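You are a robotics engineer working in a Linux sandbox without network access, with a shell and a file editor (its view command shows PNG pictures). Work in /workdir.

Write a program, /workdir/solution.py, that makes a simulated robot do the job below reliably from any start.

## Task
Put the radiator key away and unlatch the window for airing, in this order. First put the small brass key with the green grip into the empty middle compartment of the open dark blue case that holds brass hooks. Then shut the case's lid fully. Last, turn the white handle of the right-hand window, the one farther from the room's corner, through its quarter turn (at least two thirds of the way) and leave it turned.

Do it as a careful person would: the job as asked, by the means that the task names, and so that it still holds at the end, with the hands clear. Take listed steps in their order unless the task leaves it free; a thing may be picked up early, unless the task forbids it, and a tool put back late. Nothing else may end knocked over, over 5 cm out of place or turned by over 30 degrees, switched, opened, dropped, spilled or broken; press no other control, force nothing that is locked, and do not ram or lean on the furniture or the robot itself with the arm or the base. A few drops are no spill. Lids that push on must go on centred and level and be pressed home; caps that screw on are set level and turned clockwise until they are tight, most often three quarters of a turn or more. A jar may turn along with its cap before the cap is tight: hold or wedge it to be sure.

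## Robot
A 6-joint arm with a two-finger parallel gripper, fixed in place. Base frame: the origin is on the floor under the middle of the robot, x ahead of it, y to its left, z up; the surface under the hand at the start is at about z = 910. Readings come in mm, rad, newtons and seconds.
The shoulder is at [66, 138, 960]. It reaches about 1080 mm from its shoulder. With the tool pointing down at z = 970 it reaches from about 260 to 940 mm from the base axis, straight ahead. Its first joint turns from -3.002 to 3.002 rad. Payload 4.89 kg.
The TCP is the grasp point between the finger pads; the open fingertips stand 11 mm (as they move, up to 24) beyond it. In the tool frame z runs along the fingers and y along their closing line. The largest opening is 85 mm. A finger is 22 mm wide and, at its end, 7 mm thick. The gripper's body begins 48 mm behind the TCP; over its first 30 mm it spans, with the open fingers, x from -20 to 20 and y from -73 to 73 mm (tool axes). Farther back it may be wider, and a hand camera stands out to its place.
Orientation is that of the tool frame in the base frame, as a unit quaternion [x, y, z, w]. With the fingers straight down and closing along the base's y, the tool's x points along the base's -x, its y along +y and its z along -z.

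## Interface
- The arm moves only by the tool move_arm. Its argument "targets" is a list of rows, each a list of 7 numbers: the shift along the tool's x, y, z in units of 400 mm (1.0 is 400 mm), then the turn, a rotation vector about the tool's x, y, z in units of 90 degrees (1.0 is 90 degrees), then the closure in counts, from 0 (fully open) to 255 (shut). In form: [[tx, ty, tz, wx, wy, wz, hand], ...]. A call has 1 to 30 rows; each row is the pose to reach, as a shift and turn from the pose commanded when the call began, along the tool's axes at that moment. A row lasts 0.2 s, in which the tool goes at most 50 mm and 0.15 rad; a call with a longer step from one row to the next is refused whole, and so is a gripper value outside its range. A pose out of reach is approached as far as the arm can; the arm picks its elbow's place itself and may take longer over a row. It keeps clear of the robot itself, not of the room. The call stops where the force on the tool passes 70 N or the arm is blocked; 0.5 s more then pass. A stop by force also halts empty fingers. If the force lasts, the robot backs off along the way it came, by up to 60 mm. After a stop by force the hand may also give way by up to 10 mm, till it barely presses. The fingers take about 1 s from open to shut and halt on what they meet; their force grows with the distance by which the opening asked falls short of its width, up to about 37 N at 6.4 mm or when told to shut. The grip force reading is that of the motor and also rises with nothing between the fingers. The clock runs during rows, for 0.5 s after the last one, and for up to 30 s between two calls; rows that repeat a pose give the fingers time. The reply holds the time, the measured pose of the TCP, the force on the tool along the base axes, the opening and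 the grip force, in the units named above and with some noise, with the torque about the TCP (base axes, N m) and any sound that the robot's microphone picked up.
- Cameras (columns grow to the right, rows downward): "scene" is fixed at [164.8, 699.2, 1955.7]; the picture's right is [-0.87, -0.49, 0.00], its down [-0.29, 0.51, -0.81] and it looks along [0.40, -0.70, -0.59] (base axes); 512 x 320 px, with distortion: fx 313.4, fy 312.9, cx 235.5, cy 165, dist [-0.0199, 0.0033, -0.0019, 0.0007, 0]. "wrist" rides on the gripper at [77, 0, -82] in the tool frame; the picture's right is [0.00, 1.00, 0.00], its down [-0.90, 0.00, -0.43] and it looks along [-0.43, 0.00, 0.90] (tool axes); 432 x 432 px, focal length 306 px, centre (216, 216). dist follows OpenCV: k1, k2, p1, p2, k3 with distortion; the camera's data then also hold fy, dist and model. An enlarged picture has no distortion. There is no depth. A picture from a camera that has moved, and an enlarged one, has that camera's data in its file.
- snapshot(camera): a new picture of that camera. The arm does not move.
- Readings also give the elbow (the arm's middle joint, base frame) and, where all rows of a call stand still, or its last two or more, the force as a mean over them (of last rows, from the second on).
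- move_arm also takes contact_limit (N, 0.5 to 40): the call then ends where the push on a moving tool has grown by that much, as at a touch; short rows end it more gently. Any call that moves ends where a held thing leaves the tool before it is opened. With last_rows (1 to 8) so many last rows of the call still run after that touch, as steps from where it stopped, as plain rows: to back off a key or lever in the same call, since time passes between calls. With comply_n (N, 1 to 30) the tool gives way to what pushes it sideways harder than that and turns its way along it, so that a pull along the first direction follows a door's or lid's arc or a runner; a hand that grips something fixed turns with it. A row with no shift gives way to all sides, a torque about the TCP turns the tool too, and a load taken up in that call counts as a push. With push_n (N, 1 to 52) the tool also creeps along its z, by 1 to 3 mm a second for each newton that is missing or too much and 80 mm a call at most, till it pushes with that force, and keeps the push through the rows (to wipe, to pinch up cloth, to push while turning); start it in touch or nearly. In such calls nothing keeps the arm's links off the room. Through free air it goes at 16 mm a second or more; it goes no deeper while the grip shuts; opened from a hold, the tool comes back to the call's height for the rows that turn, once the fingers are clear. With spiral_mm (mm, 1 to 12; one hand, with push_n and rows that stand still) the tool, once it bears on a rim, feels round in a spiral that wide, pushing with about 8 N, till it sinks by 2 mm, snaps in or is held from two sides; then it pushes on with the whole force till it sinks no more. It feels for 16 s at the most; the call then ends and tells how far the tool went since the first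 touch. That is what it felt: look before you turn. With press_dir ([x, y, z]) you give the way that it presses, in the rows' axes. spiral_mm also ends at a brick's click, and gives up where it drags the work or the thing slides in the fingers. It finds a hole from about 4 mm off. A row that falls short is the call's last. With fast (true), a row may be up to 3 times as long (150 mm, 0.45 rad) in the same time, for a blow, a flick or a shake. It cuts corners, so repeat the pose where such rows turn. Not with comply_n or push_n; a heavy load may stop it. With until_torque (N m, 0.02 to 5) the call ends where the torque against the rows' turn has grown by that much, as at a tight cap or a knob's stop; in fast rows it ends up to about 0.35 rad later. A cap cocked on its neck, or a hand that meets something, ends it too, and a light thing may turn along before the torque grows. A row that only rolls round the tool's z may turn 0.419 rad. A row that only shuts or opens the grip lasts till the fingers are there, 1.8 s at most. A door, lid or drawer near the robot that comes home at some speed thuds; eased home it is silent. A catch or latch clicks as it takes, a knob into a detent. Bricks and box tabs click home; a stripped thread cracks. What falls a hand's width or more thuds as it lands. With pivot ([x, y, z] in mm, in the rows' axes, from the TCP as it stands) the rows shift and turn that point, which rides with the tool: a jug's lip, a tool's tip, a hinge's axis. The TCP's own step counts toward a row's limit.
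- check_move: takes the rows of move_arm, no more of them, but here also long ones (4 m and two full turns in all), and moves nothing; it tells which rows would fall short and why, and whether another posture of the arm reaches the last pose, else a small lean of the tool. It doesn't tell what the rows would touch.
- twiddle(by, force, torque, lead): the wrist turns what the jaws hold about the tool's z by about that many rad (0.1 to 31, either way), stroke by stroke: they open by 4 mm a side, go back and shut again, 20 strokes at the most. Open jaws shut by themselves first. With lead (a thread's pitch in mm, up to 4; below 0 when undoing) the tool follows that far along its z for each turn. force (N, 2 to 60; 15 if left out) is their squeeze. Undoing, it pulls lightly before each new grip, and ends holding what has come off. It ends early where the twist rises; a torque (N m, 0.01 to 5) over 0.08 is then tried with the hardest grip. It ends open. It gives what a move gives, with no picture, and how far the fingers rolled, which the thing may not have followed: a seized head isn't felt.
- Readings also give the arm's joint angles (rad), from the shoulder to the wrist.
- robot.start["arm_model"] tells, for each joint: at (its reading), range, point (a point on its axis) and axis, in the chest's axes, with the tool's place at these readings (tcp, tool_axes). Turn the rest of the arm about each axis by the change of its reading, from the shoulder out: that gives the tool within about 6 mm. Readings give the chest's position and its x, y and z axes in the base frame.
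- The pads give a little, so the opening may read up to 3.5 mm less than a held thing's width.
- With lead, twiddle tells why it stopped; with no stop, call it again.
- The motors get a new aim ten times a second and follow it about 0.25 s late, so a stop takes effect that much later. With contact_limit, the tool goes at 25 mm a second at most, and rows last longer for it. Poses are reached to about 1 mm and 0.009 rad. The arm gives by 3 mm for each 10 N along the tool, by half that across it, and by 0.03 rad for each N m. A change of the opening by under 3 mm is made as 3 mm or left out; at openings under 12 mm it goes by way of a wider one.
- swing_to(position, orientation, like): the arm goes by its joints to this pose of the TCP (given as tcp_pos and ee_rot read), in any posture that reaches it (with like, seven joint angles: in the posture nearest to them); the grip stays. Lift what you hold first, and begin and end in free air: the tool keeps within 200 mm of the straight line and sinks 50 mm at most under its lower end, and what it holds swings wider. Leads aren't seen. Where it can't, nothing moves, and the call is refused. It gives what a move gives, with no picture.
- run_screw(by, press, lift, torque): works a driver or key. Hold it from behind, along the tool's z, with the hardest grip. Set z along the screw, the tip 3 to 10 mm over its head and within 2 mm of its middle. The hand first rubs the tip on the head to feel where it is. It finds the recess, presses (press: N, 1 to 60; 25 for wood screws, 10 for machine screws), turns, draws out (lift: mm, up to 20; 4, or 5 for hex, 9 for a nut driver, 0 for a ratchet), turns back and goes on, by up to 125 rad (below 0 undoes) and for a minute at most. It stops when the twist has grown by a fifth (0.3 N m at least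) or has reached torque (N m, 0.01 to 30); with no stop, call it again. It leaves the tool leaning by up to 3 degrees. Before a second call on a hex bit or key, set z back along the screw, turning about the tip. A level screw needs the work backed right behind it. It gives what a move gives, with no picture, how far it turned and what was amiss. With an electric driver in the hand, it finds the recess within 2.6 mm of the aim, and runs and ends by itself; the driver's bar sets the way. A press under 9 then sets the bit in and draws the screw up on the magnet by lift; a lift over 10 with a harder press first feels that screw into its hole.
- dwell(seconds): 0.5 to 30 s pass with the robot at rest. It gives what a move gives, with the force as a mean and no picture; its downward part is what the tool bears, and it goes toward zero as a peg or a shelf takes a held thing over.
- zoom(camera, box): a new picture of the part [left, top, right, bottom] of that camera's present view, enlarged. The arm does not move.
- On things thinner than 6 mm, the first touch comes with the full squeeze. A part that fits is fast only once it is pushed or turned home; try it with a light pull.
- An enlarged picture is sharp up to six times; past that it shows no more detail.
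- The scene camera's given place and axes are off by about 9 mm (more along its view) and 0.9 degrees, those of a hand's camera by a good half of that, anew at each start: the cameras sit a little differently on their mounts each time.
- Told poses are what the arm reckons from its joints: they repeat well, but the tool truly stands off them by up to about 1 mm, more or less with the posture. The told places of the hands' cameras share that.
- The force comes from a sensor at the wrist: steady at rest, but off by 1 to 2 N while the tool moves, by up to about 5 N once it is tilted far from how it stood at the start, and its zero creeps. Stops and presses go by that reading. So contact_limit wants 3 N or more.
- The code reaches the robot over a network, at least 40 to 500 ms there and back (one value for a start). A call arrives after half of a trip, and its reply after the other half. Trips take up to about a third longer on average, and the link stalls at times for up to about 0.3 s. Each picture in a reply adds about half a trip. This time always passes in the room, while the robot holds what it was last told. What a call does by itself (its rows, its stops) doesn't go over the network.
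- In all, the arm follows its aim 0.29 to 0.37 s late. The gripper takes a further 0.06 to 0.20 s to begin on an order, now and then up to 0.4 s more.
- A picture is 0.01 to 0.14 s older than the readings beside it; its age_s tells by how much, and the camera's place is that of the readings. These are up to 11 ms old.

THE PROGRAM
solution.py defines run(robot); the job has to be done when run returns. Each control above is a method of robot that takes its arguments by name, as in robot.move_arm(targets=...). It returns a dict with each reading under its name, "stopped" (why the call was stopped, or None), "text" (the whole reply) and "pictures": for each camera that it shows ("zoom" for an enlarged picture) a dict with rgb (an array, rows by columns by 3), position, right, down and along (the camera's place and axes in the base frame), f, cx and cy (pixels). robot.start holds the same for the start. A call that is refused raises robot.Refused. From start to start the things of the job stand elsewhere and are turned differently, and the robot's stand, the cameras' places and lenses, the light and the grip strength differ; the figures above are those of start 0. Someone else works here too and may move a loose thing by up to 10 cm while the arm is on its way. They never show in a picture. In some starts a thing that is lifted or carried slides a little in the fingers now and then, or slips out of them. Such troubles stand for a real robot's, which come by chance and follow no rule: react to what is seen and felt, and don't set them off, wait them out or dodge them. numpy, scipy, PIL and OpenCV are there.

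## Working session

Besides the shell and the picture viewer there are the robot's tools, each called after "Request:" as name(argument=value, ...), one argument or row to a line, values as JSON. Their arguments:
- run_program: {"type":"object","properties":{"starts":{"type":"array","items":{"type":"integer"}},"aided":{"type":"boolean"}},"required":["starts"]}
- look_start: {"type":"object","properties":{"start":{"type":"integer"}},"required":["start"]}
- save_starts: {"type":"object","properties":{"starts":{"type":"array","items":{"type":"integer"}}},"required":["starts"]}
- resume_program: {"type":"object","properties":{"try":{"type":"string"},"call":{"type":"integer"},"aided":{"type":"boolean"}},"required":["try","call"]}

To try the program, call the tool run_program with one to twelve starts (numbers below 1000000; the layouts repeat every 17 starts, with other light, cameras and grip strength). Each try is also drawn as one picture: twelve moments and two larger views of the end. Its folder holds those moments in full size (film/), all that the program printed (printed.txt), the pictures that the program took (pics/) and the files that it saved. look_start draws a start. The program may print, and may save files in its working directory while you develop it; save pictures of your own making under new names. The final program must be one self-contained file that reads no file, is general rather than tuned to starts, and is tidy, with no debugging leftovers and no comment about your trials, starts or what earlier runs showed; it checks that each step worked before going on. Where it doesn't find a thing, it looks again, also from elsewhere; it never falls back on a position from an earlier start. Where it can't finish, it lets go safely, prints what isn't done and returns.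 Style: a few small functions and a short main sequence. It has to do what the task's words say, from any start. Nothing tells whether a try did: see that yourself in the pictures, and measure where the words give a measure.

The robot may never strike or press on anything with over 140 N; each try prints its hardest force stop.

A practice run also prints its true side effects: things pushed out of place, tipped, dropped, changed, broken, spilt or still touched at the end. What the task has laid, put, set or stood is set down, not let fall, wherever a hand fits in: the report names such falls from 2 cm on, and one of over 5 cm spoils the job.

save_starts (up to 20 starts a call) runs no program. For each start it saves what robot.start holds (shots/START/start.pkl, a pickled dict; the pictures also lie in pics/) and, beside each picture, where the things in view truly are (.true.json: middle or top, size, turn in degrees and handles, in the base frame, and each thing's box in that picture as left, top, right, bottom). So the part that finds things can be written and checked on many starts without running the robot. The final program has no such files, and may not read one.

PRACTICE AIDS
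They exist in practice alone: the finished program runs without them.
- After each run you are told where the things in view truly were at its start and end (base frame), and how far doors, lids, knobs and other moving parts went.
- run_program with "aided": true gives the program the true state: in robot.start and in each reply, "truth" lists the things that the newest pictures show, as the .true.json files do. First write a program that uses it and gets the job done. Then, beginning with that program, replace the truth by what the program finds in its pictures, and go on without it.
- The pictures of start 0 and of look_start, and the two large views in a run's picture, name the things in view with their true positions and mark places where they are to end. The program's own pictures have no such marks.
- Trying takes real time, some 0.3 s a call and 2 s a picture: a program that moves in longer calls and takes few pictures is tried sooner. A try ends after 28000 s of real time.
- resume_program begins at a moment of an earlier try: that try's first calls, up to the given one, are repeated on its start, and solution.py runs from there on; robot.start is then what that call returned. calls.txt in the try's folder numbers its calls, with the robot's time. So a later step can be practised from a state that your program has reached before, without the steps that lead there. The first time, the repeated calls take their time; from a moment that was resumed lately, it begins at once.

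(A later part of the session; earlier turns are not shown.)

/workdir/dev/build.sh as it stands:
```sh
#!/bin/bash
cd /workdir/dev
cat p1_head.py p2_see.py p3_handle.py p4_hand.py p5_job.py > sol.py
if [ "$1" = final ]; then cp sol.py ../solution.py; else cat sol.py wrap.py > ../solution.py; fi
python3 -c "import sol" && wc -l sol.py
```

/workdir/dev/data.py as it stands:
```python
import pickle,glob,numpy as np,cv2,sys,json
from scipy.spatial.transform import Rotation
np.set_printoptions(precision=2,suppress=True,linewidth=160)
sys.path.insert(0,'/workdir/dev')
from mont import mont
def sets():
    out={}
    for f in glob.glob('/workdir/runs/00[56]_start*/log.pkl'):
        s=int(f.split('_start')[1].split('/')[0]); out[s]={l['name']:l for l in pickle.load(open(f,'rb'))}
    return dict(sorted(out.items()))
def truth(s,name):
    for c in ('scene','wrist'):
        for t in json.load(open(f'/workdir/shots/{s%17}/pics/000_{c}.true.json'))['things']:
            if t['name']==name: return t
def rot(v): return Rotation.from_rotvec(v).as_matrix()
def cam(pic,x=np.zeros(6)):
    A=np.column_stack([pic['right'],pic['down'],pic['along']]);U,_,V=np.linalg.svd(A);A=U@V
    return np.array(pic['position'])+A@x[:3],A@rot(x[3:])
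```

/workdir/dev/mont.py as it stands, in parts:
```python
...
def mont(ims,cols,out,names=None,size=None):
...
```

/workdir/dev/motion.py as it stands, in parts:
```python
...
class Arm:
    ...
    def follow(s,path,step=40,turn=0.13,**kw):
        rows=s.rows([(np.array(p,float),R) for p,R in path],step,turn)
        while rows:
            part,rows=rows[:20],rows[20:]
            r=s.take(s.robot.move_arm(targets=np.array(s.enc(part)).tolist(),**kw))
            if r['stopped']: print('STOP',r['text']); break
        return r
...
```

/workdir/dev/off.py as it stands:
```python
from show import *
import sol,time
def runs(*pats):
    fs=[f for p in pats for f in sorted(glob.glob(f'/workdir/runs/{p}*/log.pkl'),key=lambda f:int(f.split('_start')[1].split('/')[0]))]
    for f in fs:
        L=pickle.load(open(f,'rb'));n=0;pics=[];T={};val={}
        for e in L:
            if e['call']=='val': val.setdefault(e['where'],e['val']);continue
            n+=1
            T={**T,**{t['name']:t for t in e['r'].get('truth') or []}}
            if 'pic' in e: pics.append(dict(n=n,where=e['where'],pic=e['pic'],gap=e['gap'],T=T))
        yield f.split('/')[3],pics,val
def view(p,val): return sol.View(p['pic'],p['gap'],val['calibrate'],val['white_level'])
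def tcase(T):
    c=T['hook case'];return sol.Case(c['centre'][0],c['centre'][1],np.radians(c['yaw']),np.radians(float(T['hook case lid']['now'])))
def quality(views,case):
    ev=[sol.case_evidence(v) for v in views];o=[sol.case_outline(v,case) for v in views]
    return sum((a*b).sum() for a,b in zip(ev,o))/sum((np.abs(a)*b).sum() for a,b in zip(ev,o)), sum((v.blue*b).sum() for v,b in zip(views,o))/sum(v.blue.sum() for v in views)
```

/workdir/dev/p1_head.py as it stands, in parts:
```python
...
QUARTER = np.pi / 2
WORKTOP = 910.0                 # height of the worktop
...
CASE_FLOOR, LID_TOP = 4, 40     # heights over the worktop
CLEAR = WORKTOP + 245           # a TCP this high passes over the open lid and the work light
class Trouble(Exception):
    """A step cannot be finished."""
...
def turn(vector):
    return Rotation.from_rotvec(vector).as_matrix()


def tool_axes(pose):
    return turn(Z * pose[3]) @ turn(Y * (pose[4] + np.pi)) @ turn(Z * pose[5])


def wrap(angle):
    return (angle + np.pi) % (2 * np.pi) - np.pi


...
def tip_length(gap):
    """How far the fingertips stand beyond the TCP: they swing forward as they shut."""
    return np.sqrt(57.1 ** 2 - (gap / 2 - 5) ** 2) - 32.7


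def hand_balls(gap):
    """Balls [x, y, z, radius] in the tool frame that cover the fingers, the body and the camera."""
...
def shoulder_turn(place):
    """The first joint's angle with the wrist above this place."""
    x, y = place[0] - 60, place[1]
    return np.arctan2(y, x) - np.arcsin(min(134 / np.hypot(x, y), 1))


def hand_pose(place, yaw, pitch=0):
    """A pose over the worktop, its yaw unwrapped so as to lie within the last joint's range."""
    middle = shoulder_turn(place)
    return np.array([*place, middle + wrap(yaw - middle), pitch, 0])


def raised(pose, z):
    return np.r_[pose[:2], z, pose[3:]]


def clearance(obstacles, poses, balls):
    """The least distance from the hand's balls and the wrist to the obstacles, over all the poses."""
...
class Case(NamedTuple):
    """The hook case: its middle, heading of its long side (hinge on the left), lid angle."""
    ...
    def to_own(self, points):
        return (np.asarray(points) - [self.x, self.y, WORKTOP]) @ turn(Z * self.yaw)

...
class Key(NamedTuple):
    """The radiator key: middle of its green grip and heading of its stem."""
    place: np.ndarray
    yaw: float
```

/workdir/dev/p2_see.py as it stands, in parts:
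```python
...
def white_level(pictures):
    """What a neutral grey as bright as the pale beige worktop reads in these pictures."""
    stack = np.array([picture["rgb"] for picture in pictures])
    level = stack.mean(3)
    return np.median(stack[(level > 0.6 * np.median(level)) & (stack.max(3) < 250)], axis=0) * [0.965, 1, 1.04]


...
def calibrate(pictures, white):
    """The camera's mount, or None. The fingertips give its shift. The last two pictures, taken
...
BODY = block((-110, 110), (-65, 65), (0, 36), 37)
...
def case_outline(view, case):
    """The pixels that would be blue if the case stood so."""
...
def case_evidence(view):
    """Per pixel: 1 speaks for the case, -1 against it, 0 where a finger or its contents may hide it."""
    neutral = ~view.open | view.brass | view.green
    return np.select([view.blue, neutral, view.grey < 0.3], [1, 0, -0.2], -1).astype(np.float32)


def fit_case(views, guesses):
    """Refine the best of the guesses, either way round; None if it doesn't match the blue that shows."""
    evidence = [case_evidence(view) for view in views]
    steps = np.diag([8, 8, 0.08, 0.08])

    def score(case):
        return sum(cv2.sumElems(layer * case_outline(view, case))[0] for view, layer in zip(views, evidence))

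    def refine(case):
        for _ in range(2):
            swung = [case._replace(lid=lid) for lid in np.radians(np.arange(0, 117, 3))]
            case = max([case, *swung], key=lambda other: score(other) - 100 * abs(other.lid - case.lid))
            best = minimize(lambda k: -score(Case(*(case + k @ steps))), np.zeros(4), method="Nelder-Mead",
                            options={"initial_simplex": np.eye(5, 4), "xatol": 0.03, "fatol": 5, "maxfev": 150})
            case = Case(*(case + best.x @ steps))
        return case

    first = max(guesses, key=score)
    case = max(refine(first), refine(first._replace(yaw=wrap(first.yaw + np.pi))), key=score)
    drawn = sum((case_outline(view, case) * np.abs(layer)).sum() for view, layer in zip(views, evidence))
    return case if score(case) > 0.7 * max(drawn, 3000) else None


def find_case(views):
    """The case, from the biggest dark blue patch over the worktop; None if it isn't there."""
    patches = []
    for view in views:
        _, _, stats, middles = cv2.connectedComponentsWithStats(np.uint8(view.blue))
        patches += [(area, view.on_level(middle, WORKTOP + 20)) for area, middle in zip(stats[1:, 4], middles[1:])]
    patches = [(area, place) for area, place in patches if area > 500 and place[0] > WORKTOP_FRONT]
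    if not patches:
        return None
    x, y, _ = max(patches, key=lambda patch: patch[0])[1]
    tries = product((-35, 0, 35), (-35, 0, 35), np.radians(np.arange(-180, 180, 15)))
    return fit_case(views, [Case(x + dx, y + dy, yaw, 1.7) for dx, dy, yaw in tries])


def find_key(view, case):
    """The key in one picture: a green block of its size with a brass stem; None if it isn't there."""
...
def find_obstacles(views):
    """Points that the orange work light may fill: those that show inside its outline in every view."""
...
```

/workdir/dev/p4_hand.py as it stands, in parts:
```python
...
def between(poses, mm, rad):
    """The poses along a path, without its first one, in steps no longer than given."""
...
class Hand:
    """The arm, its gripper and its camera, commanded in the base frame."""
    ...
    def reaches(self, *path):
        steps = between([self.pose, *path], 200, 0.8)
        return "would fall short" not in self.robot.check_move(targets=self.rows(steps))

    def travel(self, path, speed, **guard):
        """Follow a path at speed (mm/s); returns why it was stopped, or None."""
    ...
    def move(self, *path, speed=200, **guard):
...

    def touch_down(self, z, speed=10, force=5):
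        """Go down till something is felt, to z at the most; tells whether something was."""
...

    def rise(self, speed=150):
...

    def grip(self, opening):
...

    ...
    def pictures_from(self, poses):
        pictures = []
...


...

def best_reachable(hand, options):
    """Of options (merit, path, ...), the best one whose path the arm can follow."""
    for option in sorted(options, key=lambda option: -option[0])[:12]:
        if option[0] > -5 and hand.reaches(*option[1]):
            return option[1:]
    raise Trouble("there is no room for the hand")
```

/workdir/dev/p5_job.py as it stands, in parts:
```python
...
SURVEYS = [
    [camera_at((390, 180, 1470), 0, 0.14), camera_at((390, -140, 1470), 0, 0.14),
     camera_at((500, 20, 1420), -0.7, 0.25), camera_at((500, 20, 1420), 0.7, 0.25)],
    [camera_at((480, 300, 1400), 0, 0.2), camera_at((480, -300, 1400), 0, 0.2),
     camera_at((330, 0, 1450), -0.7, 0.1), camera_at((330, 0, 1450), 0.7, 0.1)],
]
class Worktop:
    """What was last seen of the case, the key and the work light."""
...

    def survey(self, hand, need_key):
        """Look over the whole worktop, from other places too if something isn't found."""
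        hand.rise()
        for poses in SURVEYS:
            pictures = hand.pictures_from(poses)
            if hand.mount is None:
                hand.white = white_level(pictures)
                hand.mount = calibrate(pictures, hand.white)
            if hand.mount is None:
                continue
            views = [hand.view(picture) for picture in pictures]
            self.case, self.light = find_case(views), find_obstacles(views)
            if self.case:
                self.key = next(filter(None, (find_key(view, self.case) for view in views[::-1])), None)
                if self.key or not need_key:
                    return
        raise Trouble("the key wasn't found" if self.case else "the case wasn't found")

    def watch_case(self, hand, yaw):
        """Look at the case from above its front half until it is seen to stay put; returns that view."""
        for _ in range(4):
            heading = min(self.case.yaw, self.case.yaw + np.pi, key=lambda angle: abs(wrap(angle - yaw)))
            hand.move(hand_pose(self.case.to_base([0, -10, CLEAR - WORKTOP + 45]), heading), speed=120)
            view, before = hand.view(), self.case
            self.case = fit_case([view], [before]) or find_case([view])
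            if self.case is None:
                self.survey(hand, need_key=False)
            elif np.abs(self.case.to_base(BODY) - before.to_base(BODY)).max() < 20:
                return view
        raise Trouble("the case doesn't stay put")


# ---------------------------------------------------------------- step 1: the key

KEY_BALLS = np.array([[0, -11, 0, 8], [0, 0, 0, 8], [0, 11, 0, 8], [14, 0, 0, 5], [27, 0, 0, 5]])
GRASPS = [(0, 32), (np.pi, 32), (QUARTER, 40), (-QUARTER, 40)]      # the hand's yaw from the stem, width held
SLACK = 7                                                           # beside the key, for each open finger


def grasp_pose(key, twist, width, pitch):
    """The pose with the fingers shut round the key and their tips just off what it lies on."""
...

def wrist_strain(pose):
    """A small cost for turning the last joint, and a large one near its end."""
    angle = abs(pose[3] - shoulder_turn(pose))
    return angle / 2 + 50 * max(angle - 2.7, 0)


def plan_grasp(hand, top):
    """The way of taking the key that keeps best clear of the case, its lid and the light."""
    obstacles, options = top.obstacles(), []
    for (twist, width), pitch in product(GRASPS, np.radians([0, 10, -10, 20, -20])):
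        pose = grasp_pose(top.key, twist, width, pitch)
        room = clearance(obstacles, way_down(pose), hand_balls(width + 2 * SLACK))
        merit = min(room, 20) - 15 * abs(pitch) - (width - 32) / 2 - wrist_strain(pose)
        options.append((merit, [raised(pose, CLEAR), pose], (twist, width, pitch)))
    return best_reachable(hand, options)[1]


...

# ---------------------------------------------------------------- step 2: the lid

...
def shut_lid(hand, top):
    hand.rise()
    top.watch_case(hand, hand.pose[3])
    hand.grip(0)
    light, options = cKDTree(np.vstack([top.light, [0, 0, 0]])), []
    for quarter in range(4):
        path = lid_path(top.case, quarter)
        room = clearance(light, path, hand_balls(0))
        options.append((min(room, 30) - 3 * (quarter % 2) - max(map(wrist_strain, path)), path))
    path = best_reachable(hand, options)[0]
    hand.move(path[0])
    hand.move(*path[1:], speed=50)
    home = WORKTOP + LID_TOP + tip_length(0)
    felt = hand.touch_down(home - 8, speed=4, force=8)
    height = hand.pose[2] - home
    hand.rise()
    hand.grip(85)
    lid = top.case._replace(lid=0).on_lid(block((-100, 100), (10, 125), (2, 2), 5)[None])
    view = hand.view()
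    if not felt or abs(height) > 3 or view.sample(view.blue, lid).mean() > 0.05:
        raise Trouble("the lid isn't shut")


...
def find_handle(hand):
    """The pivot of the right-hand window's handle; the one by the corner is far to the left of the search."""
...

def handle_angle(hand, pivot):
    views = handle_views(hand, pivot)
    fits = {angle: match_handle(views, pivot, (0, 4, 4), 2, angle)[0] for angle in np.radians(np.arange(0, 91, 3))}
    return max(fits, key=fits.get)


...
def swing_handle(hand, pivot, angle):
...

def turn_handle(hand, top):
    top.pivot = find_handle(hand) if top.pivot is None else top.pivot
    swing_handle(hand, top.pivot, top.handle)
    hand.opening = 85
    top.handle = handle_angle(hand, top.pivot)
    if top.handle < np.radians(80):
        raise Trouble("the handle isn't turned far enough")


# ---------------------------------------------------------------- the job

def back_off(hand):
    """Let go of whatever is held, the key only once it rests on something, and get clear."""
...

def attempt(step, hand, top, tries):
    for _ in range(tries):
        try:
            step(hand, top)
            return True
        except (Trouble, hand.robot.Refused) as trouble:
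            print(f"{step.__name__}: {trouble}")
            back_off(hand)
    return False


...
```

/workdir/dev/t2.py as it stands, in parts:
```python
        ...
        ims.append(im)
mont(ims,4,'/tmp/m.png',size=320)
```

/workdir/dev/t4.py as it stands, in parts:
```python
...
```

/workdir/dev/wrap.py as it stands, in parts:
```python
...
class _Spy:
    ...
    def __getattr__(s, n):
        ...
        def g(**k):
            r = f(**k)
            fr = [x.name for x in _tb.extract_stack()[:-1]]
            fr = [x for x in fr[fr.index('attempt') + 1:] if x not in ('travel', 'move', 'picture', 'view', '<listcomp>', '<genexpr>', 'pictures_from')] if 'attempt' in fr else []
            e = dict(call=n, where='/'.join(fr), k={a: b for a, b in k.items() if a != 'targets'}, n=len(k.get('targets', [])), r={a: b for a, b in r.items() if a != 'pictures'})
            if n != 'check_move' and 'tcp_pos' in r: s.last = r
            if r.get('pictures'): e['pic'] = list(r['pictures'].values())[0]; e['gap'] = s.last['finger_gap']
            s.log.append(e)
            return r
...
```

```bash
cd /workdir/dev; mkdir -p v1; cp p?_*.py v1/; python3 - <<'E'
import re
s=open('p1_head.py').read()
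s=s.replace('''def raised(pose, z):
    return np.r_[pose[:2], z, pose[3:]]
''','''def raised(pose, z):
    """The pose shifted along the fingers to the height z."""
    along = tool_axes(pose)[:, 2]
    return np.r_[pose[:3] + along * (z - pose[2]) / along[2], pose[3:]]
''')
s=s.replace('''    place: np.ndarray
    yaw: float
''','''    place: np.ndarray
    yaw: float

    def to_base(self, points):
        return np.asarray(points) @ turn(Z * self.yaw).T + self.place
''')
open('p1_head.py','w').write(s)

s=open('p2_see.py').read()
old=s[s.index('def fit_case'):s.index('def find_case')]
new='''def case_match(views, case):
    """From 1 down: how well the case accounts for the blue in and next to its outline."""
    agreeing, compared = 0, 0
    for view in views:
        outline, evidence = case_outline(view, case), case_evidence(view)
        beside = view.blue & (cv2.dilate(outline, np.ones((31, 31))) > outline)
        agreeing += (evidence * outline).sum() - 2 * beside.sum()
        compared += np.abs(evidence * outline).sum()
    return agreeing / max(compared, 3000)


def fit_case(views, guesses):
    """Refine the best of the guesses, either way round; None if it doesn't match the blue that shows."""
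    evidence = [case_evidence(view) for view in views]
    steps = np.diag([8, 8, 0.08, 0.08])

    def score(case):
        return sum(cv2.sumElems(layer * case_outline(view, case))[0] for view, layer in zip(views, evidence))

    def refine(case):
        for _ in range(2):
            swung = [case._replace(lid=lid) for lid in np.radians(np.arange(0, 117, 3))]
            case = max([case, *swung], key=lambda other: score(other) - 100 * abs(other.lid - case.lid))
            best = minimize(lambda k: -score(Case(*(case + k @ steps))), np.zeros(4), method="Nelder-Mead",
                            options={"initial_simplex": np.eye(5, 4), "xatol": 0.03, "fatol": 5, "maxfev": 150})
            case = Case(*(case + best.x @ steps))
        return case

    first = max(guesses, key=score)
    case = max(refine(first), refine(first._replace(yaw=wrap(first.yaw + np.pi))), key=score)
    return case if case_match(views, case) > 0.5 else None


'''
s=s.replace(old,new)
open('p2_see.py','w').write(s)

s=open('p5_job.py').read()
a=s.index('    def survey');b=s.index('# ---------------------------------------------------------------- step 2')
s=s[:a]+'''    def survey(self, hand, need_key):
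        """Look over the whole worktop, from other places too if something isn't found."""
        hand.grip(85)
        for poses in SURVEYS:
            pictures = hand.pictures_from(poses)
            if hand.mount is None:
                hand.white = white_level(pictures)
                hand.mount = calibrate(pictures, hand.white)
            if hand.mount is None:
                continue
            views = [hand.view(picture) for picture in pictures]
            self.case, self.light = find_case(views), find_obstacles(views)
            if self.case:
                self.key = next(filter(None, (find_key(view, self.case) for view in views[::-1])), None)
                if self.key or not need_key:
                    return
        raise Trouble("the key wasn't found" if self.case else "the case wasn't found")

    def watch_case(self, hand):
        """Look at the case from above its front half and place it anew; returns that view."""
        for _ in range(3):
            if self.case is None:
                self.survey(hand, need_key=False)
            place = self.case.to_base([0, -10, CLEAR - WORKTOP + 45])
            hand.move(min((hand_pose(place, self.case.yaw + twist) for twist in (0, np.pi)), key=wrist_strain))
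            view, before = hand.view(), self.case
            self.case = fit_case([view], [before]) or find_case([view])
            if self.case and np.abs(self.case.to_base(BODY) - before.to_base(BODY)).max() < 20:
                return view
        raise Trouble("the case doesn't stay put")


# ---------------------------------------------------------------- step 1: the key

KEY_BALLS = np.array([[0, -11, 0, 8], [0, 0, 0, 8], [0, 11, 0, 8], [14, 0, 0, 5], [27, 0, 0, 5]])
GRASPS = [(0, 32), (np.pi, 32), (QUARTER, 40), (-QUARTER, 40)]      # the hand's yaw from the stem, width held
SLACK = 7                                                           # beside the key, for each open finger


def grasp_pose(key, twist, width, pitch):
    """The pose with the fingers shut round the key and their tips just off what it lies on."""
    pose = hand_pose(key.to_base([11.6 if width == 40 else 0, 0, 0]), key.yaw + twist, pitch)
    tips = tool_axes(pose) @ [5 * np.sign(pitch), 0, tip_length(width)]
    pose[:3] -= tips + Z * (4 - 6 * abs(np.sin(pitch)))
    return pose


def way_down(pose):
    return between([raised(pose, CLEAR), pose], 25, 1)


def plan_grasp(hand, top):
    """The way of taking the key that keeps best clear of the case, its lid and the light."""
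    obstacles, options = top.obstacles(), []
    for (twist, width), pitch in product(GRASPS, np.radians(np.arange(-30, 41, 10))):
        pose = grasp_pose(top.key, twist, width, pitch)
        room = clearance(obstacles, way_down(pose), hand_balls(width + 2 * SLACK))
        cost = 15 * abs(pitch) + (width - 32) / 2 + wrist_strain(pose)
        options.append((room, cost, [raised(pose, CLEAR), pose], (twist, width, pitch)))
    return best_reachable(hand, options)


def approach_key(hand, top):
    """Come down to just above the key, checking on the way that it still lies there."""
    for _ in range(4):
        grasp = plan_grasp(hand, top)
        hand.opening = grasp[1] + 2 * SLACK
        for height in (CLEAR - WORKTOP, 130, 65):
            hand.move(raised(grasp_pose(top.key, *grasp), WORKTOP + height), speed=150 if height > 200 else 80)
            before, top.key = top.key, find_key(hand.view(), top.case)
            if top.key is None:
                raise Trouble("the key is no longer seen where it was")
            if np.linalg.norm(top.key.place - before.place) > 10 or abs(wrap(top.key.yaw - before.yaw)) > 0.3:
                break
        else:
            return grasp
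        hand.rise()
    raise Trouble("the key doesn't stay put")


def pick_key(hand, top):
    """Shut the fingers on the key; returns its balls in the tool frame."""
    twist, width, pitch = approach_key(hand, top)
    pose = grasp_pose(top.key, twist, width, pitch)
    lift = (tip_length(width) - tip_length(hand.gap)) * np.cos(pitch) + 1
    hand.move(raised(pose, pose[2] + 14), speed=50)
    if not hand.touch_down(pose[2] - lift - 8) or hand.pose[2] > pose[2] - lift + 4:
        raise Trouble("the fingers didn't come down beside the key")
    hand.move(raised(pose, hand.pose[2] + lift), speed=20)
    hand.grip(0)
    if abs(hand.gap - width) > 4:
        raise Trouble("the fingers didn't shut on the key")
    return np.c_[(top.key.to_base(KEY_BALLS[:, :3]) - pose[:3]) @ tool_axes(pose), KEY_BALLS[:, 3]]


def release_pose(case, held, along, across, twist, pitch):
    """The pose that rests the held key on the case's floor, its grip at this spot of the case."""
    pose = hand_pose(case.to_base([along, across, CASE_FLOOR + 5]), case.yaw + twist, pitch)
    middles = held[:, :3] @ tool_axes(pose).T
    pose[:3] -= [*middles[1, :2], middles[:, 2].min()]
    return pose


def plan_release(hand, top, held, balls):
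    """The spot in the middle compartment, and the hand's angles, with the most room all round."""
    obstacles, options = top.obstacles(), []
    pitch = np.clip(hand.pose[4], -0.35, 0.35)
    for spot in product((-10, -5, 0, 5, 10), range(0, -30, -4), np.arange(4) * QUARTER, [pitch]):
        pose = release_pose(top.case, held, *spot)
        cost = abs(spot[1]) / 20 + wrist_strain(pose) + abs(pose[3] - hand.pose[3])
        options.append((clearance(obstacles, way_down(pose)[::-2], balls), cost, [raised(pose, CLEAR), pose], spot))
    return best_reachable(hand, options)


def low_path(top, start, end, balls):
    """The lowest way across from one pose to above the other that keeps well clear of everything."""
    obstacles = top.obstacles()
    for z in np.linspace(WORKTOP + 90, CLEAR, 6):
        across = [raised(start, z), raised(end, z)]
        if clearance(obstacles, between(across, 15, 0.15), balls) > 14:
            break
    return [*across, raised(end, WORKTOP + 90)][:3 if z > WORKTOP + 90 else 2]


def set_down(hand, pose):
    """Lower the key till it is felt to rest at this pose, and only then let it go."""
    near = raised(pose, pose[2] + 14)
    felt = hand.travel([near, *between([near, raised(pose, pose[2] - 8)], 2, 1)], 25, contact_limit=5)
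    if hand.gap < 5:
        raise Trouble("the key slipped out of the fingers")
    if not felt or hand.pose[2] > pose[2] + 18:
        raise Trouble("the key didn't come to rest at the height expected")
    hand.grip(hand.gap + 7)
    hand.move(raised(hand.pose, pose[2] + 45), speed=50)
    hand.rise()


def carry_key(hand, top, held):
    balls = np.vstack([hand_balls(hand.gap + 7), held])
    spot = plan_release(hand, top, held, balls)
    hand.move(*low_path(top, hand.pose, release_pose(top.case, held, *spot), balls), speed=150)
    view = hand.view()
    set_down(hand, release_pose(top.case, held, *spot))


def stow_key(hand, top):
    top.survey(hand, need_key=True)
    top.watch_case(hand)
    carry_key(hand, top, pick_key(hand, top))
    key = find_key(top.watch_case(hand), top.case)
    if key is None or (np.abs(top.case.to_own(key.to_base([[0, 0, 0], [25, 0, 0]]))[:, :2]) > [35, 62]).any():
        raise Trouble("the key isn't seen in the middle compartment")


'''+s[b:]
s=s.replace('''    hand.rise()
    top.watch_case(hand, hand.pose[3])
    hand.grip(0)''','''    top.watch_case(hand)
    hand.grip(0)''')
s=s.replace('''        room = clearance(light, path, hand_balls(0))
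        options.append((min(room, 30) - 3 * (quarter % 2) - max(map(wrist_strain, path)), path))
    path = best_reachable(hand, options)[0]
''','''        cost = 3 * (quarter % 2) + max(map(wrist_strain, path))
        options.append((clearance(light, path, hand_balls(0)), cost, path, path))
    path = best_reachable(hand, options)
''')
s=s.replace('speed=4, force=8','speed=3, force=8').replace('lid).mean() > 0.05','lid).mean() > 0.25')
a=s.index('def turn_handle');b=s.index('# ---------------------------------------------------------------- the job')
s=s[:a]+'''def turn_handle(hand):
    pivot, angle = find_handle(hand), 0
    for _ in range(3):
        swing_handle(hand, pivot, angle)
        angle = handle_angle(hand, pivot)
        if angle > np.radians(75):
            return
    raise Trouble("the handle isn't turned far enough")


'''+s[b:]
s=s.replace('''def handle_angle(hand, pivot):
    views''','''def handle_angle(hand, pivot):
    hand.opening = 85
    views''')
a=s.index('def attempt')
s=s[:a]+'''def attempt(hand, step, tries):
    for _ in range(tries):
        try:
            step()
            return True
        except (Trouble, hand.robot.Refused) as trouble:
            print(f"Trouble: {trouble}")
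            back_off(hand)
    return False


def run(robot):
    hand, top = Hand(robot), Worktop()
    steps = [("put the key into the case", lambda: stow_key(hand, top), 6),
             ("shut the lid", lambda: shut_lid(hand, top), 3),
             ("turn the window handle", lambda: turn_handle(hand), 2)]
    for number, (_, step, tries) in enumerate(steps):
        if not attempt(hand, step, tries):
            print("Not done:", "; ".join(words for words, _, _ in steps[number:]))
            return
    print("Done: the key is in the case, the lid is shut and the handle is turned.")
'''
open('p5_job.py','w').write(s)

s=open('p4_hand.py').read()
a=s.index('def best_reachable')
s=s[:a]+'''def wrist_strain(pose):
    """A small cost for turning the last joint, and a large one near its end."""
    angle = abs(pose[3] - shoulder_turn(pose))
    return angle / 2 + 50 * max(angle - 2.7, 0)


def best_reachable(hand, options):
    """Of options (room, cost, path, choice), the choice of the best one whose path the arm can follow."""
    options = sorted((option for option in options if option[0] > -2), key=lambda o: o[1] - min(o[0], 20))
    for _, _, path, choice in options[:30]:
        if hand.reaches(*path):
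            return choice
    raise Trouble("there is no room for the hand")


'''
open('p4_hand.py','w').write(s)
E
sed -i "s/x not in ('travel',/x not in ('<lambda>', 'g', 'travel',/" wrap.py
./build.sh; cat > t6.py <<'E'
from off import *
rng=np.random.default_rng(1);good=[];bad=[]
for name,pics,val in runs('009','010','011'):
    for vs,T in (([view(p,val) for p in pics[:4]],pics[3]['T']),)+tuple(([view(p,val)],p['T']) for p in pics if 'watch_case' in p['where'])[:1]:
        t=tcase(T);cm=sol.case_match;sol.case_match=lambda v,c:1
        for k in range(3):
            d=rng.normal(size=4)*[50,50,.4,0]*(k>0)
            c=sol.fit_case(vs,[sol.Case(*(t+d))]);e=np.abs(c.to_base(sol.BODY)-t.to_base(sol.BODY)).max()
            (good if e<10 else bad).append((round(float(cm(vs,c)),2),round(e),len(vs)))
        sol.case_match=cm
print(sorted(good)[:8],len(good));print(sorted(bad)[::-1][:20],len(bad))
E
python3 t6.py
```

```text
802 sol.py
[(0.66, 3, 4), (0.66, 3, 4), (0.66, 3, 4), (0.72, 3, 4), (0.73, 4, 4), (0.73, 4, 4), (0.75, 1, 4), (0.75, 2, 4)] 97
[(0.89, 250, 1), (0.88, 249, 1), (0.86, 249, 1), (0.71, 255, 4), (-10.12, 373, 4)] 5
```

```bash
cd /workdir/dev; python3 - <<'E'
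s=open('p2_see.py').read()
s=s.replace('''    first = max(guesses, key=score)
    case = max(refine(first), refine(first._replace(yaw=wrap(first.yaw + np.pi))), key=score)
''','''    fits = [refine(max(guesses, key=score))]
    for _ in range(2):
        fits.append(refine(fits[-1]._replace(yaw=wrap(fits[-1].yaw + np.pi))))
    case = max(fits, key=score)
''')
open('p2_see.py','w').write(s)
E
./build.sh; python3 t6.py
```

```text
804 sol.py
[(0.66, 2, 4), (0.66, 3, 4), (0.66, 3, 4), (0.72, 4, 4), (0.73, 4, 4), (0.73, 4, 4), (0.74, 1, 4), (0.75, 1, 4)] 101
[(-10.75, 150, 4)] 1
```

Request:
run_program(
  starts=[3,8,16,0,9,10,6,1010],
  aided=true,
)

```text
start 3: the program ran to its end; ended at 121 s after 61 calls; force stops 0; side effects: none; picture: runs/013_start3/film.png
truly, at the start (base frame, mm): radiator key middle [535.0, 217.0, 915.0], turned 177.0 degrees; hook case middle [378.0, -49.0, 928.0], turned -172.0 degrees; hook case lid middle [389.0, -128.0, 1016.0], turned to 100.0 degrees (shut 0.0, open 115.0); second window handle middle [1018.0, 132.0, 1448.0], turned to 0.0 degrees (shut 0.0, open 90.0); work light switch middle [611.0, -14.0, 1084.0], turned to -7.0 degrees (shut -7.0, open 7.0); work light middle [662.0, 4.0, 995.0], turned -70.0 degrees; battery pack middle [688.0, 14.0, 953.0], turned -70.0 degrees; cup hook middle [444.0, -6.0, 917.0], turned -170.0 degrees; cup hook middle [448.0, -38.0, 917.0], turned -172.0 degrees; cup hook middle [453.0, -73.0, 917.0], turned -175.0 degrees
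truly, at the end (base frame, mm): hook case middle [378.0, -49.0, 928.0], turned -172.0 degrees; hook case lid middle [378.0, -47.0, 949.0], turned to -0.0 degrees (shut 0.0, open 115.0); second window handle middle [1018.0, 101.0, 1471.0], turned to 89.1 degrees (shut 0.0, open 90.0); second window middle [1066.0, -92.0, 1459.0], turned to 0.0 degrees (shut 0.0, open 55.0)
truly, parts that move: hook case lid turns from 0 (shut) to 115 (open) degrees: 100 at the start, -0 to 100 on the way, -0 at the end; second window handle turns from 0 (shut) to 90 (open) degrees: 0 at the start, 0 to 89.1 on the way, 89.1 at the end; work light switch turns from -7 (shut) to 7 (open) degrees: -7 at the start, -7 to -7 on the way, -7 at the end; sink tap turns from 0 (shut) to 60 (open) degrees: 0 at the start, 0 to 0 on the way, 0 at the end; second window turns from 0 (shut) to 55 (open) degrees: 0 at the start, 0 to 0 on the way, 0 at the end
Done: the key is in the case, the lid is shut and the handle is turned.

start 8: the program ran to its end; ended at 135 s after 62 calls; force stops 0; side effects: none; picture: runs/013_start8/film.png
truly, at the start (base frame, mm): radiator key middle [452.0, 136.0, 915.0], turned -174.0 degrees; hook case middle [427.0, -70.0, 928.0], turned 41.0 degrees; hook case lid middle [374.0, -10.0, 1016.0], turned to 100.0 degrees (shut 0.0, open 115.0); second window handle middle [1018.0, 82.0, 1448.0], turned to 0.0 degrees (shut 0.0, open 90.0); work light switch middle [611.0, -64.0, 1084.0], turned to -7.0 degrees (shut -7.0, open 7.0); work light middle [662.0, -46.0, 995.0], turned -70.0 degrees; cup hook middle [467.0, -7.0, 917.0], turned 42.0 degrees; cup hook middle [494.0, -36.0, 917.0], turned 39.0 degrees; battery pack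 middle [688.0, -36.0, 953.0], turned -70.0 degrees
truly, at the end (base frame, mm): hook case middle [427.0, -70.0, 928.0], turned 41.0 degrees; hook case lid middle [429.0, -72.0, 949.0], turned to -0.0 degrees (shut 0.0, open 115.0); second window handle middle [1019.0, 51.0, 1471.0], turned to 89.9 degrees (shut 0.0, open 90.0); second window middle [1066.0, -142.0, 1459.0], turned to 0.2 degrees (shut 0.0, open 55.0)
truly, parts that move: hook case lid turns from 0 (shut) to 115 (open) degrees: 100 at the start, -0 to 100 on the way, -0 at the end; second window handle turns from 0 (shut) to 90 (open) degrees: 0 at the start, 0 to 89.9 on the way, 89.9 at the end; work light switch turns from -7 (shut) to 7 (open) degrees: -7 at the start, -7 to -7 on the way, -7 at the end; sink tap turns from 0 (shut) to 60 (open) degrees: 0 at the start, 0 to 0 on the way, 0 at the end; second window turns from 0 (shut) to 55 (open) degrees: 0 at the start, 0 to 0.2 on the way, 0.2 at the end
Done: the key is in the case, the lid is shut and the handle is turned.

start 16: the program ran to its end; ended at 129 s after 61 calls; force stops 0; side effects: none; picture: runs/013_start16/film.png
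truly, at the start (base frame, mm): radiator key middle [606.0, 251.0, 915.0], turned 97.0 degrees; hook case middle [368.0, 61.0, 928.0], turned -136.0 degrees; hook case lid middle [423.0, 3.0, 1016.0], turned to 100.0 degrees (shut 0.0, open 115.0); second window handle middle [968.0, 182.0, 1448.0], turned to 0.0 degrees (shut 0.0, open 90.0); work light switch middle [561.0, 36.0, 1084.0], turned to -7.0 degrees (shut -7.0, open 7.0); cup hook middle [396.0, 134.0, 917.0], turned -134.0 degrees; cup hook middle [418.0, 111.0, 917.0], turned -136.0 degrees; cup hook middle [443.0, 86.0, 917.0], turned -139.0 degrees; cup hook middle [303.0, 25.0, 917.0], turned -138.0 degrees; work light middle [612.0, 54.0, 995.0], turned -70.0 degrees; cup hook middle [331.0, -4.0, 917.0], turned -135.0 degrees; battery pack middle [638.0, 64.0, 953.0], turned -70.0 degrees
truly, at the end (base frame, mm): hook case middle [368.0, 61.0, 928.0], turned -136.0 degrees; hook case lid middle [367.0, 63.0, 949.0], turned to -0.0 degrees (shut 0.0, open 115.0); second window handle middle [969.0, 151.0, 1471.0], turned to 89.1 degrees (shut 0.0, open 90.0); second window middle [1016.0, -42.0, 1459.0], turned to 0.2 degrees (shut 0.0, open 55.0)
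truly, parts that move: hook case lid turns from 0 (shut) to 115 (open) degrees: 100 at the start, -0 to 100 on the way, -0 at the end; second window handle turns from 0 (shut) to 90 (open) degrees: 0 at the start, 0 to 89.1 on the way, 89.1 at the end; work light switch turns from -7 (shut) to 7 (open) degrees: -7 at the start, -7 to -7 on the way, -7 at the end; sink tap turns from 0 (shut) to 60 (open) degrees: 0 at the start, 0 to 0 on the way, 0 at the end; second window turns from 0 (shut) to 55 (open) degrees: 0 at the start, 0 to 0.2 on the way, 0.2 at the end
Done: the key is in the case, the lid is shut and the handle is turned.

start 0: the program ran to its end; ended at 126 s after 61 calls; force stops 0; side effects: none; picture: runs/013_start0/film.png
truly, at the start (base frame, mm): radiator key middle [355.0, 67.0, 915.0], turned -5.0 degrees; hook case middle [434.0, -80.0, 928.0], turned 5.0 degrees; hook case lid middle [427.0, -1.0, 1016.0], turned to 100.0 degrees (shut 0.0, open 115.0); second window handle middle [1018.0, 32.0, 1448.0], turned to 0.0 degrees (shut 0.0, open 90.0); cup hook middle [504.0, -53.0, 917.0], turned 6.0 degrees; work light middle [662.0, -96.0, 995.0], turned -70.0 degrees; cup hook middle [508.0, -93.0, 917.0], turned 3.0 degrees; battery pack middle [688.0, -86.0, 953.0], turned -70.0 degrees; cup hook middle [364.0, -87.0, 917.0], turned 5.0 degrees; cup hook middle [366.0, -119.0, 917.0], turned 7.0 degrees
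truly, at the end (base frame, mm): hook case middle [434.0, -80.0, 928.0], turned 5.0 degrees; hook case lid middle [434.0, -82.0, 949.0], turned to -0.0 degrees (shut 0.0, open 115.0); second window handle middle [1018.0, 1.0, 1471.0], turned to 89.2 degrees (shut 0.0, open 90.0); second window middle [1066.0, -192.0, 1459.0], turned to 0.0 degrees (shut 0.0, open 55.0)
truly, parts that move: hook case lid turns from 0 (shut) to 115 (open) degrees: 100 at the start, -0 to 100 on the way, -0 at the end; second window handle turns from 0 (shut) to 90 (open) degrees: 0 at the start, 0 to 89.2 on the way, 89.2 at the end; work light switch turns from -7 (shut) to 7 (open) degrees: -7 at the start, -7 to -7 on the way, -7 at the end; laser measure key slides from 0 (shut) to 4 (open) mm: -0 at the start, -0 to -0 on the way, -0 at the end; left window unit door turns from 0 (shut) to 100 (open) degrees: 0 at the start, 0 to 0 on the way, 0 at the end; second window turns from 0 (shut) to 55 (open) degrees: 0 at the start, 0 to 0 on the way, 0 at the end
Done: the key is in the case, the lid is shut and the handle is turned.

start 9: the program ran to its end; ended at 128 s after 60 calls; force stops 0; side effects: none; picture: runs/013_start9/film.png
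truly, at the start (base frame, mm): radiator key middle [312.0, 182.0, 915.0], turned 7.0 degrees; hook case middle [382.0, 42.0, 928.0], turned 16.0 degrees; hook case lid middle [365.0, 102.0, 1017.0], turned to 86.1 degrees (shut 0.0, open 115.0); second window handle middle [1018.0, 132.0, 1448.0], turned to 0.0 degrees (shut 0.0, open 90.0); work light switch middle [611.0, -14.0, 1084.0], turned to -7.0 degrees (shut -7.0, open 7.0); cup hook middle [457.0, 43.0, 917.0], turned 13.0 degrees; work light middle [662.0, 4.0, 995.0], turned -70.0 degrees; battery pack middle [688.0, 14.0, 953.0], turned -70.0 degrees
truly, at the end (base frame, mm): hook case middle [382.0, 42.0, 928.0], turned 16.0 degrees; hook case lid middle [383.0, 40.0, 949.0], turned to -0.0 degrees (shut 0.0, open 115.0); second window handle middle [1019.0, 101.0, 1471.0], turned to 89.8 degrees (shut 0.0, open 90.0); second window middle [1066.0, -92.0, 1459.0], turned to 0.1 degrees (shut 0.0, open 55.0)
truly, parts that move: hook case lid turns from 0 (shut) to 115 (open) degrees: 86.1 at the start, -0 to 86.1 on the way, -0 at the end; second window handle turns from 0 (shut) to 90 (open) degrees: 0 at the start, 0 to 89.8 on the way, 89.8 at the end; work light switch turns from -7 (shut) to 7 (open) degrees: -7 at the start, -7 to -7 on the way, -7 at the end; second window turns from 0 (shut) to 55 (open) degrees: 0 at the start, 0 to 0.1 on the way, 0.1 at the end
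Done: the key is in the case, the lid is shut and the handle is turned.

start 10: the program ran to its end; ended at 138 s after 61 calls; force stops 0; side effects: none; picture: runs/013_start10/film.png
truly, at the start (base frame, mm): radiator key middle [388.0, -63.0, 915.0], turned -171.0 degrees; hook case middle [340.0, -216.0, 928.0], turned -89.0 degrees; hook case lid middle [420.0, -215.0, 1016.0], turned to 100.0 degrees (shut 0.0, open 115.0); second window handle middle [1018.0, 32.0, 1448.0], turned to 0.0 degrees (shut 0.0, open 90.0); work light switch middle [611.0, -114.0, 1084.0], turned to -7.0 degrees (shut -7.0, open 7.0); work light middle [662.0, -96.0, 995.0], turned -70.0 degrees; battery pack middle [688.0, -86.0, 953.0], turned -70.0 degrees; cup hook middle [373.0, -144.0, 917.0], turned -92.0 degrees
truly, at the end (base frame, mm): hook case middle [340.0, -216.0, 928.0], turned -90.0 degrees; hook case lid middle [338.0, -216.0, 949.0], turned to -0.0 degrees (shut 0.0, open 115.0); second window handle middle [1018.0, 1.0, 1471.0], turned to 89.1 degrees (shut 0.0, open 90.0); second window middle [1066.0, -192.0, 1459.0], turned to 0.0 degrees (shut 0.0, open 55.0)
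truly, parts that move: hook case lid turns from 0 (shut) to 115 (open) degrees: 100 at the start, -0 to 100 on the way, -0 at the end; second window handle turns from 0 (shut) to 90 (open) degrees: 0 at the start, 0 to 89.1 on the way, 89.1 at the end; work light switch turns from -7 (shut) to 7 (open) degrees: -7 at the start, -7 to -7 on the way, -7 at the end; laser measure key slides from 0 (shut) to 4 (open) mm: -0 at the start, -0 to -0 on the way, -0 at the end; left window unit door turns from 0 (shut) to 100 (open) degrees: 0 at the start, 0 to 0 on the way, 0 at the end; damp meter switch turns from -7 (shut) to 7 (open) degrees: -7 at the start, -7 to -7 on the way, -7 at the end; second window turns from 0 (shut) to 55 (open) degrees: 0 at the start, 0 to 0 on the way, 0 at the end
Done: the key is in the case, the lid is shut and the handle is turned.

start 6: the program ran to its end; ended at 127 s after 61 calls; force stops 0; side effects: none; picture: runs/013_start6/film.png
truly, at the start (base frame, mm): radiator key middle [522.0, 96.0, 915.0], turned 19.0 degrees; hook case middle [435.0, -67.0, 928.0], turned -104.0 degrees; hook case lid middle [512.0, -87.0, 1016.0], turned to 100.0 degrees (shut 0.0, open 115.0); second window handle middle [1018.0, 32.0, 1448.0], turned to 0.0 degrees (shut 0.0, open 90.0); cup hook middle [486.0, -6.0, 917.0], turned -107.0 degrees; cup hook middle [451.0, 2.0, 917.0], turned -104.0 degrees; cup hook middle [420.0, 10.0, 917.0], turned -102.0 degrees; work light middle [662.0, -96.0, 995.0], turned -70.0 degrees; battery pack middle [688.0, -86.0, 953.0], turned -70.0 degrees
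truly, at the end (base frame, mm): hook case middle [435.0, -67.0, 928.0], turned -104.0 degrees; hook case lid middle [433.0, -66.0, 949.0], turned to -0.0 degrees (shut 0.0, open 115.0); second window handle middle [1018.0, 1.0, 1471.0], turned to 89.7 degrees (shut 0.0, open 90.0); second window middle [1066.0, -192.0, 1459.0], turned to 0.1 degrees (shut 0.0, open 55.0)
truly, parts that move: hook case lid turns from 0 (shut) to 115 (open) degrees: 100 at the start, -0 to 100 on the way, -0 at the end; second window handle turns from 0 (shut) to 90 (open) degrees: 0 at the start, 0 to 89.7 on the way, 89.7 at the end; work light switch turns from -7 (shut) to 7 (open) degrees: -7 at the start, -7 to -7 on the way, -7 at the end; laser measure key slides from 0 (shut) to 4 (open) mm: -0 at the start, -0 to -0 on the way, -0 at the end; sink tap turns from 0 (shut) to 60 (open) degrees: 0 at the start, 0 to 0 on the way, 0 at the end; second window turns from 0 (shut) to 55 (open) degrees: 0 at the start, 0 to 0.1 on the way, 0.1 at the end
Done: the key is in the case, the lid is shut and the handle is turned.

start 1010: the program ran to its end; ended at 145 s after 61 calls; force stops 0; side effects: none; picture: runs/013_start1010/film.png
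truly, at the start (base frame, mm): radiator key middle [496.0, 9.0, 915.0], turned -17.0 degrees; hook case middle [375.0, -136.0, 928.0], turned 18.0 degrees; hook case lid middle [350.0, -60.0, 1016.0], turned to 100.0 degrees (shut 0.0, open 115.0); second window handle middle [1018.0, 32.0, 1448.0], turned to 0.0 degrees (shut 0.0, open 90.0); work light switch middle [611.0, -114.0, 1084.0], turned to -7.0 degrees (shut -7.0, open 7.0); work light middle [662.0, -96.0, 995.0], turned -70.0 degrees; cup hook middle [436.0, -93.0, 917.0], turned 19.0 degrees; battery pack middle [688.0, -86.0, 953.0], turned -70.0 degrees; cup hook middle [450.0, -131.0, 917.0], turned 16.0 degrees
truly, at the end (base frame, mm): hook case middle [375.0, -136.0, 928.0], turned 19.0 degrees; hook case lid middle [376.0, -138.0, 949.0], turned to -0.0 degrees (shut 0.0, open 115.0); second window handle middle [1019.0, 1.0, 1471.0], turned to 89.1 degrees (shut 0.0, open 90.0); second window middle [1066.0, -192.0, 1459.0], turned to 0.1 degrees (shut 0.0, open 55.0)
truly, parts that move: hook case lid turns from 0 (shut) to 115 (open) degrees: 100 at the start, -0 to 100 on the way, -0 at the end; second window handle turns from 0 (shut) to 90 (open) degrees: 0 at the start, 0 to 89.1 on the way, 89.1 at the end; work light switch turns from -7 (shut) to 7 (open) degrees: -7 at the start, -7 to -7 on the way, -7 at the end; second window turns from 0 (shut) to 55 (open) degrees: 0 at the start, 0 to 0.1 on the way, 0.1 at the end
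Done: the key is in the case, the lid is shut and the handle is turned.
```

```bash
cd /workdir/dev; python3 brief.py 013; python3 t4.py 013; echo; python3 show.py 013_start8 10 34 | cut -c1-170; cat > t7.py <<'E'
from off import *
ims=[];names=[]
for name,pics,val in runs(*sys.argv[1:]):
    for p in pics:
        if 'carry_key' not in p['where']: continue
        v=view(p,val);t=tcase(p['T']);c=sol.fit_case([v],[t])
        err=None if c is None else np.r_[np.subtract(c,t)[:2],np.degrees(sol.wrap(np.subtract(c,t)[2:]))].round(1)
        ms=[sol.case_match([v],t._replace(x=t.x+d[0],y=t.y+d[1])) for d in np.array([[0,0,0],[15,0,0],[-15,0,0],[0,15,0],[0,-15,0],[30,0,0],[-30,0,0],[0,30,0],[0,-30,0]])@rot([0,0,t.yaw]).T]
        print(name,err,np.round(ms,2))
        im=p['pic']['rgb'].copy();o=sol.case_outline(v,t)
        cv2.drawContours(im,cv2.findContours(o,cv2.RETR_LIST,cv2.CHAIN_APPROX_NONE)[0],-1,(255,0,0),1);ims.append(im);names.append(name)
mont(ims[:8],4,'/tmp/m.png',names,size=300)
E
python3 t7.py 013
```

```text
013_start0 cal[ -6.3   -0.43 -11.39  -4.94  -9.11] gr(-1.57 40.00 0.00) ang90.00 mh [0.9  0.96 0.94] 
    keys [(1, (355, 67, -5))] cases [(1, (434, -80, 5))] end (array([ 1., -7., -9.]), 89, 0) (26, 'set_down', 'stopped in row 19: the force on the tool changed by as much as was asked; the commanded po')
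013_start3 cal[-2.98 -1.41  0.45  4.69 -2.11] gr(3.14 32.00 0.00) ang90.00 mh [0.89 0.94 0.96] 
    keys [(1, (535, 217, 177))] cases [(1, (378, -49, -172))] end (array([ 3., -7., -9.]), 359, 0) (26, 'set_down', 'stopped in row 18: the force on the tool changed by as much as was asked; the commanded po')
013_start6 cal[-1.31  2.62  2.96 -5.42  2.86] gr(-1.57 40.00 0.00) ang90.00 mh [0.87 0.95 0.88] 
    keys [(1, (522, 96, 19))] cases [(1, (435, -67, -104))] end (array([-0., -7., -9.]), 89, 0) (26, 'set_down', 'stopped in row 20: the force on the tool changed by as much as was asked; the commanded po')
013_start8 cal[-2.17  0.2   3.28 -0.34  8.01] gr(3.14 32.00 0.17) ang90.00 mh [0.8  0.93 0.76] 
    keys [(1, (452, 136, -174))] cases [(1, (427, -70, 41))] end (array([-6., -0., -9.]), 182, 0) (26, 'set_down', 'stopped in row 18: the force on the tool changed by as much as was asked; the commanded po')
013_start9 cal[-4.03  0.84 -4.21 -0.13  3.14] gr(0.00 32.00 0.00) ang90.00 mh [0.85 0.92 0.85] 
    keys [(1, (312, 182, 7))] cases [(1, (382, 42, 16))] end (array([ -0., -19.,  -9.]), 0, 0) (26, 'set_down', 'stopped in row 19: the force on the tool changed by as much as was asked; the commanded po')
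013_start10 cal[ 1.72 -1.89 -3.92  5.12 -2.57] gr(1.57 40.00 -0.17) ang90.00 mh [0.89 0.93 0.95] 
    keys [(1, (388, -63, -171))] cases [(1, (340, -216, -89))] end (array([  7., -11.,  -9.]), 272, 0) (26, 'set_down', 'stopped in row 20: the force on the tool changed by as much as was asked; the commanded po')
013_start16 cal[-1.57  0.49  1.38 -4.09  3.26] gr(0.00 32.00 0.00) ang90.00 mh [0.9  0.93 0.93] 
    keys [(1, (606, 251, 97))] cases [(1, (368, 61, -136))] end (array([-1., -3., -9.]), 180, 0) (26, 'set_down', 'stopped in row 19: the force on the tool changed by as much as was asked; the commanded po')
013_start1010 cal[  0.34  -0.25  -1.88 -14.75  -4.  ] gr(-1.57 40.00 -0.17) ang90.00 mh [0.92 0.93 0.96] 
    keys [(1, (496, 9, -17))] cases [(1, (375, -136, 18))] end (array([-7., -9., -9.]), 269, 0) (26, 'set_down', 'stopped in row 20: the force on the tool changed by as much as was asked; the commanded po')
013_start0 [0.8 0.7 0.5 0. ] 13 | 013_start3 [0.2 0.7 2.  2. ] 10 | 013_start6 [0.4 0.2 0.5 0. ] 10 | 013_start8 [1.4 0.5 0.9 2. ] 11 | 013_start9 [0.3 0.2 0.3 1. ] 11 | 013_start10 [1.1 0.6 0.3 1. ] 11 | 013_start16 [0.4 0.7 0.3 0. ] 11 | 013_start1010 [0.2 0.5 0.5 0. ] 12 | 
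10 watch_case 19.7 [434.3, -76.9, 1199.4] g 85.2  key:[452, 136, 915],-174,t0 case:[427, -70, 928],41,t0 lid:100.0 handle:0.0
11 PIC 
      = fit_case (427.22 -69.77 0.74 1.72)
      = plan_grasp (3.14 32.00 0.17)
13 pick_key/approach_key 24.1 [508.8, 142.7, 1154.8] g 46.4  
14 PIC 
      = find_key ([463.57 135.94 915.  ] -3.00)
15 pick_key/approach_key 27.1 [491.1, 139.4, 1040.0] g 46.4  
16 PIC 
      = find_key ([463.62 136.3  915.  ] -3.01)
17 pick_key/approach_key 29.6 [480.2, 138.5, 974.8] g 46.4  
18 PIC 
      = find_key ([464.12 136.49 915.  ] -2.99)
19 pick_key 31.7 [474.9, 137.9, 948.6] g 46.4  
20 pick_key/touch_down 34.6 [473.2, 138.0, 933.3] g 46.4 stopped in row 10: the force on the tool changed by as much as was ask 
21 pick_key 35.9 [473.3, 137.9, 936.3] g 46.4  
22 pick_key/grip 37.8 [473.3, 138.0, 936.5] g 32.0  key:[452, 135, 915],-172,t0 case:[427, -70, 928],41,t0 lid:100.0 handle:0.0
      = plan_release (5.00 0.00 0.00 0.17)
24 carry_key 44.4 [444.6, -53.1, 1000.6] g 32.0  key:[429, -67, 978],-138,t2 case:[427, -70, 928],41,t0 lid:100.0 handle:0.0
25 PIC 
26 carry_key/set_down 49.1 [438.1, -59.7, 941.4] g 32.0 stopped in row 18: the force on the tool changed by as much as was ask key:[422, -75, 919],-137,t1 case:[427, -70,
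27 carry_key/set_down/grip 50.6 [438.2, -59.7, 941.5] g 38.8  key:[422, -74, 919],-137,t0 case:[427, -70, 928],41,t0 lid:100.0 handle:0.0
28 carry_key/set_down 52.7 [444.0, -54.7, 983.4] g 38.8  
29 carry_key/set_down/rise 55.0 [465.3, -33.7, 1154.8] g 38.8  
30 watch_case 56.5 [434.7, -76.9, 1199.9] g 38.8  
31 PIC 
      = fit_case (427.42 -69.96 0.74 1.72)
      = find_key ([432.55 -67.43 919.  ] -2.39)
32 watch_case 58.7 [434.0, -77.5, 1199.9] g 38.8  
33 PIC 
      = fit_case (427.38 -69.83 0.74 1.72)
34 grip 61.4 [434.1, -77.6, 1200.0] g 0.0  
013_start0 [-0.8  0.8 -0.6  5. ] [0.92 0.76 0.88 0.65 0.57 0.71 0.88 0.52 0.34]
013_start3 [-1.6 -0.8 -0.3  5.6] [0.91 0.88 0.88 0.61 0.56 0.88 0.71 0.44 0.37]
013_start6 [ 0.8  2.9 -1.   5.1] [0.9  0.86 0.88 0.65 0.57 0.67 0.87 0.51 0.36]
013_start8 [-0.6 -0.9  1.3  6.3] [0.92 0.87 0.88 0.57 0.59 0.69 0.88 0.36 0.35]
013_start9 [-1.   0.4 -0.1  7.6] [0.9  0.71 0.83 0.68 0.54 0.65 0.83 0.55 0.3 ]
013_start10 [ -0.7   3.4 179.   15.3] [0.94 0.74 0.92 0.71 0.63 0.68 0.9  0.57 0.46]
013_start16 [-1.4 -1.1  0.5  4.6] [0.91 0.88 0.73 0.59 0.58 0.88 0.67 0.43 0.41]
013_start1010 [   1.5    0.8 -179.    11.7] [0.92 0.9  0.75 0.7  0.58 0.89 0.7  0.57 0.4 ]
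```

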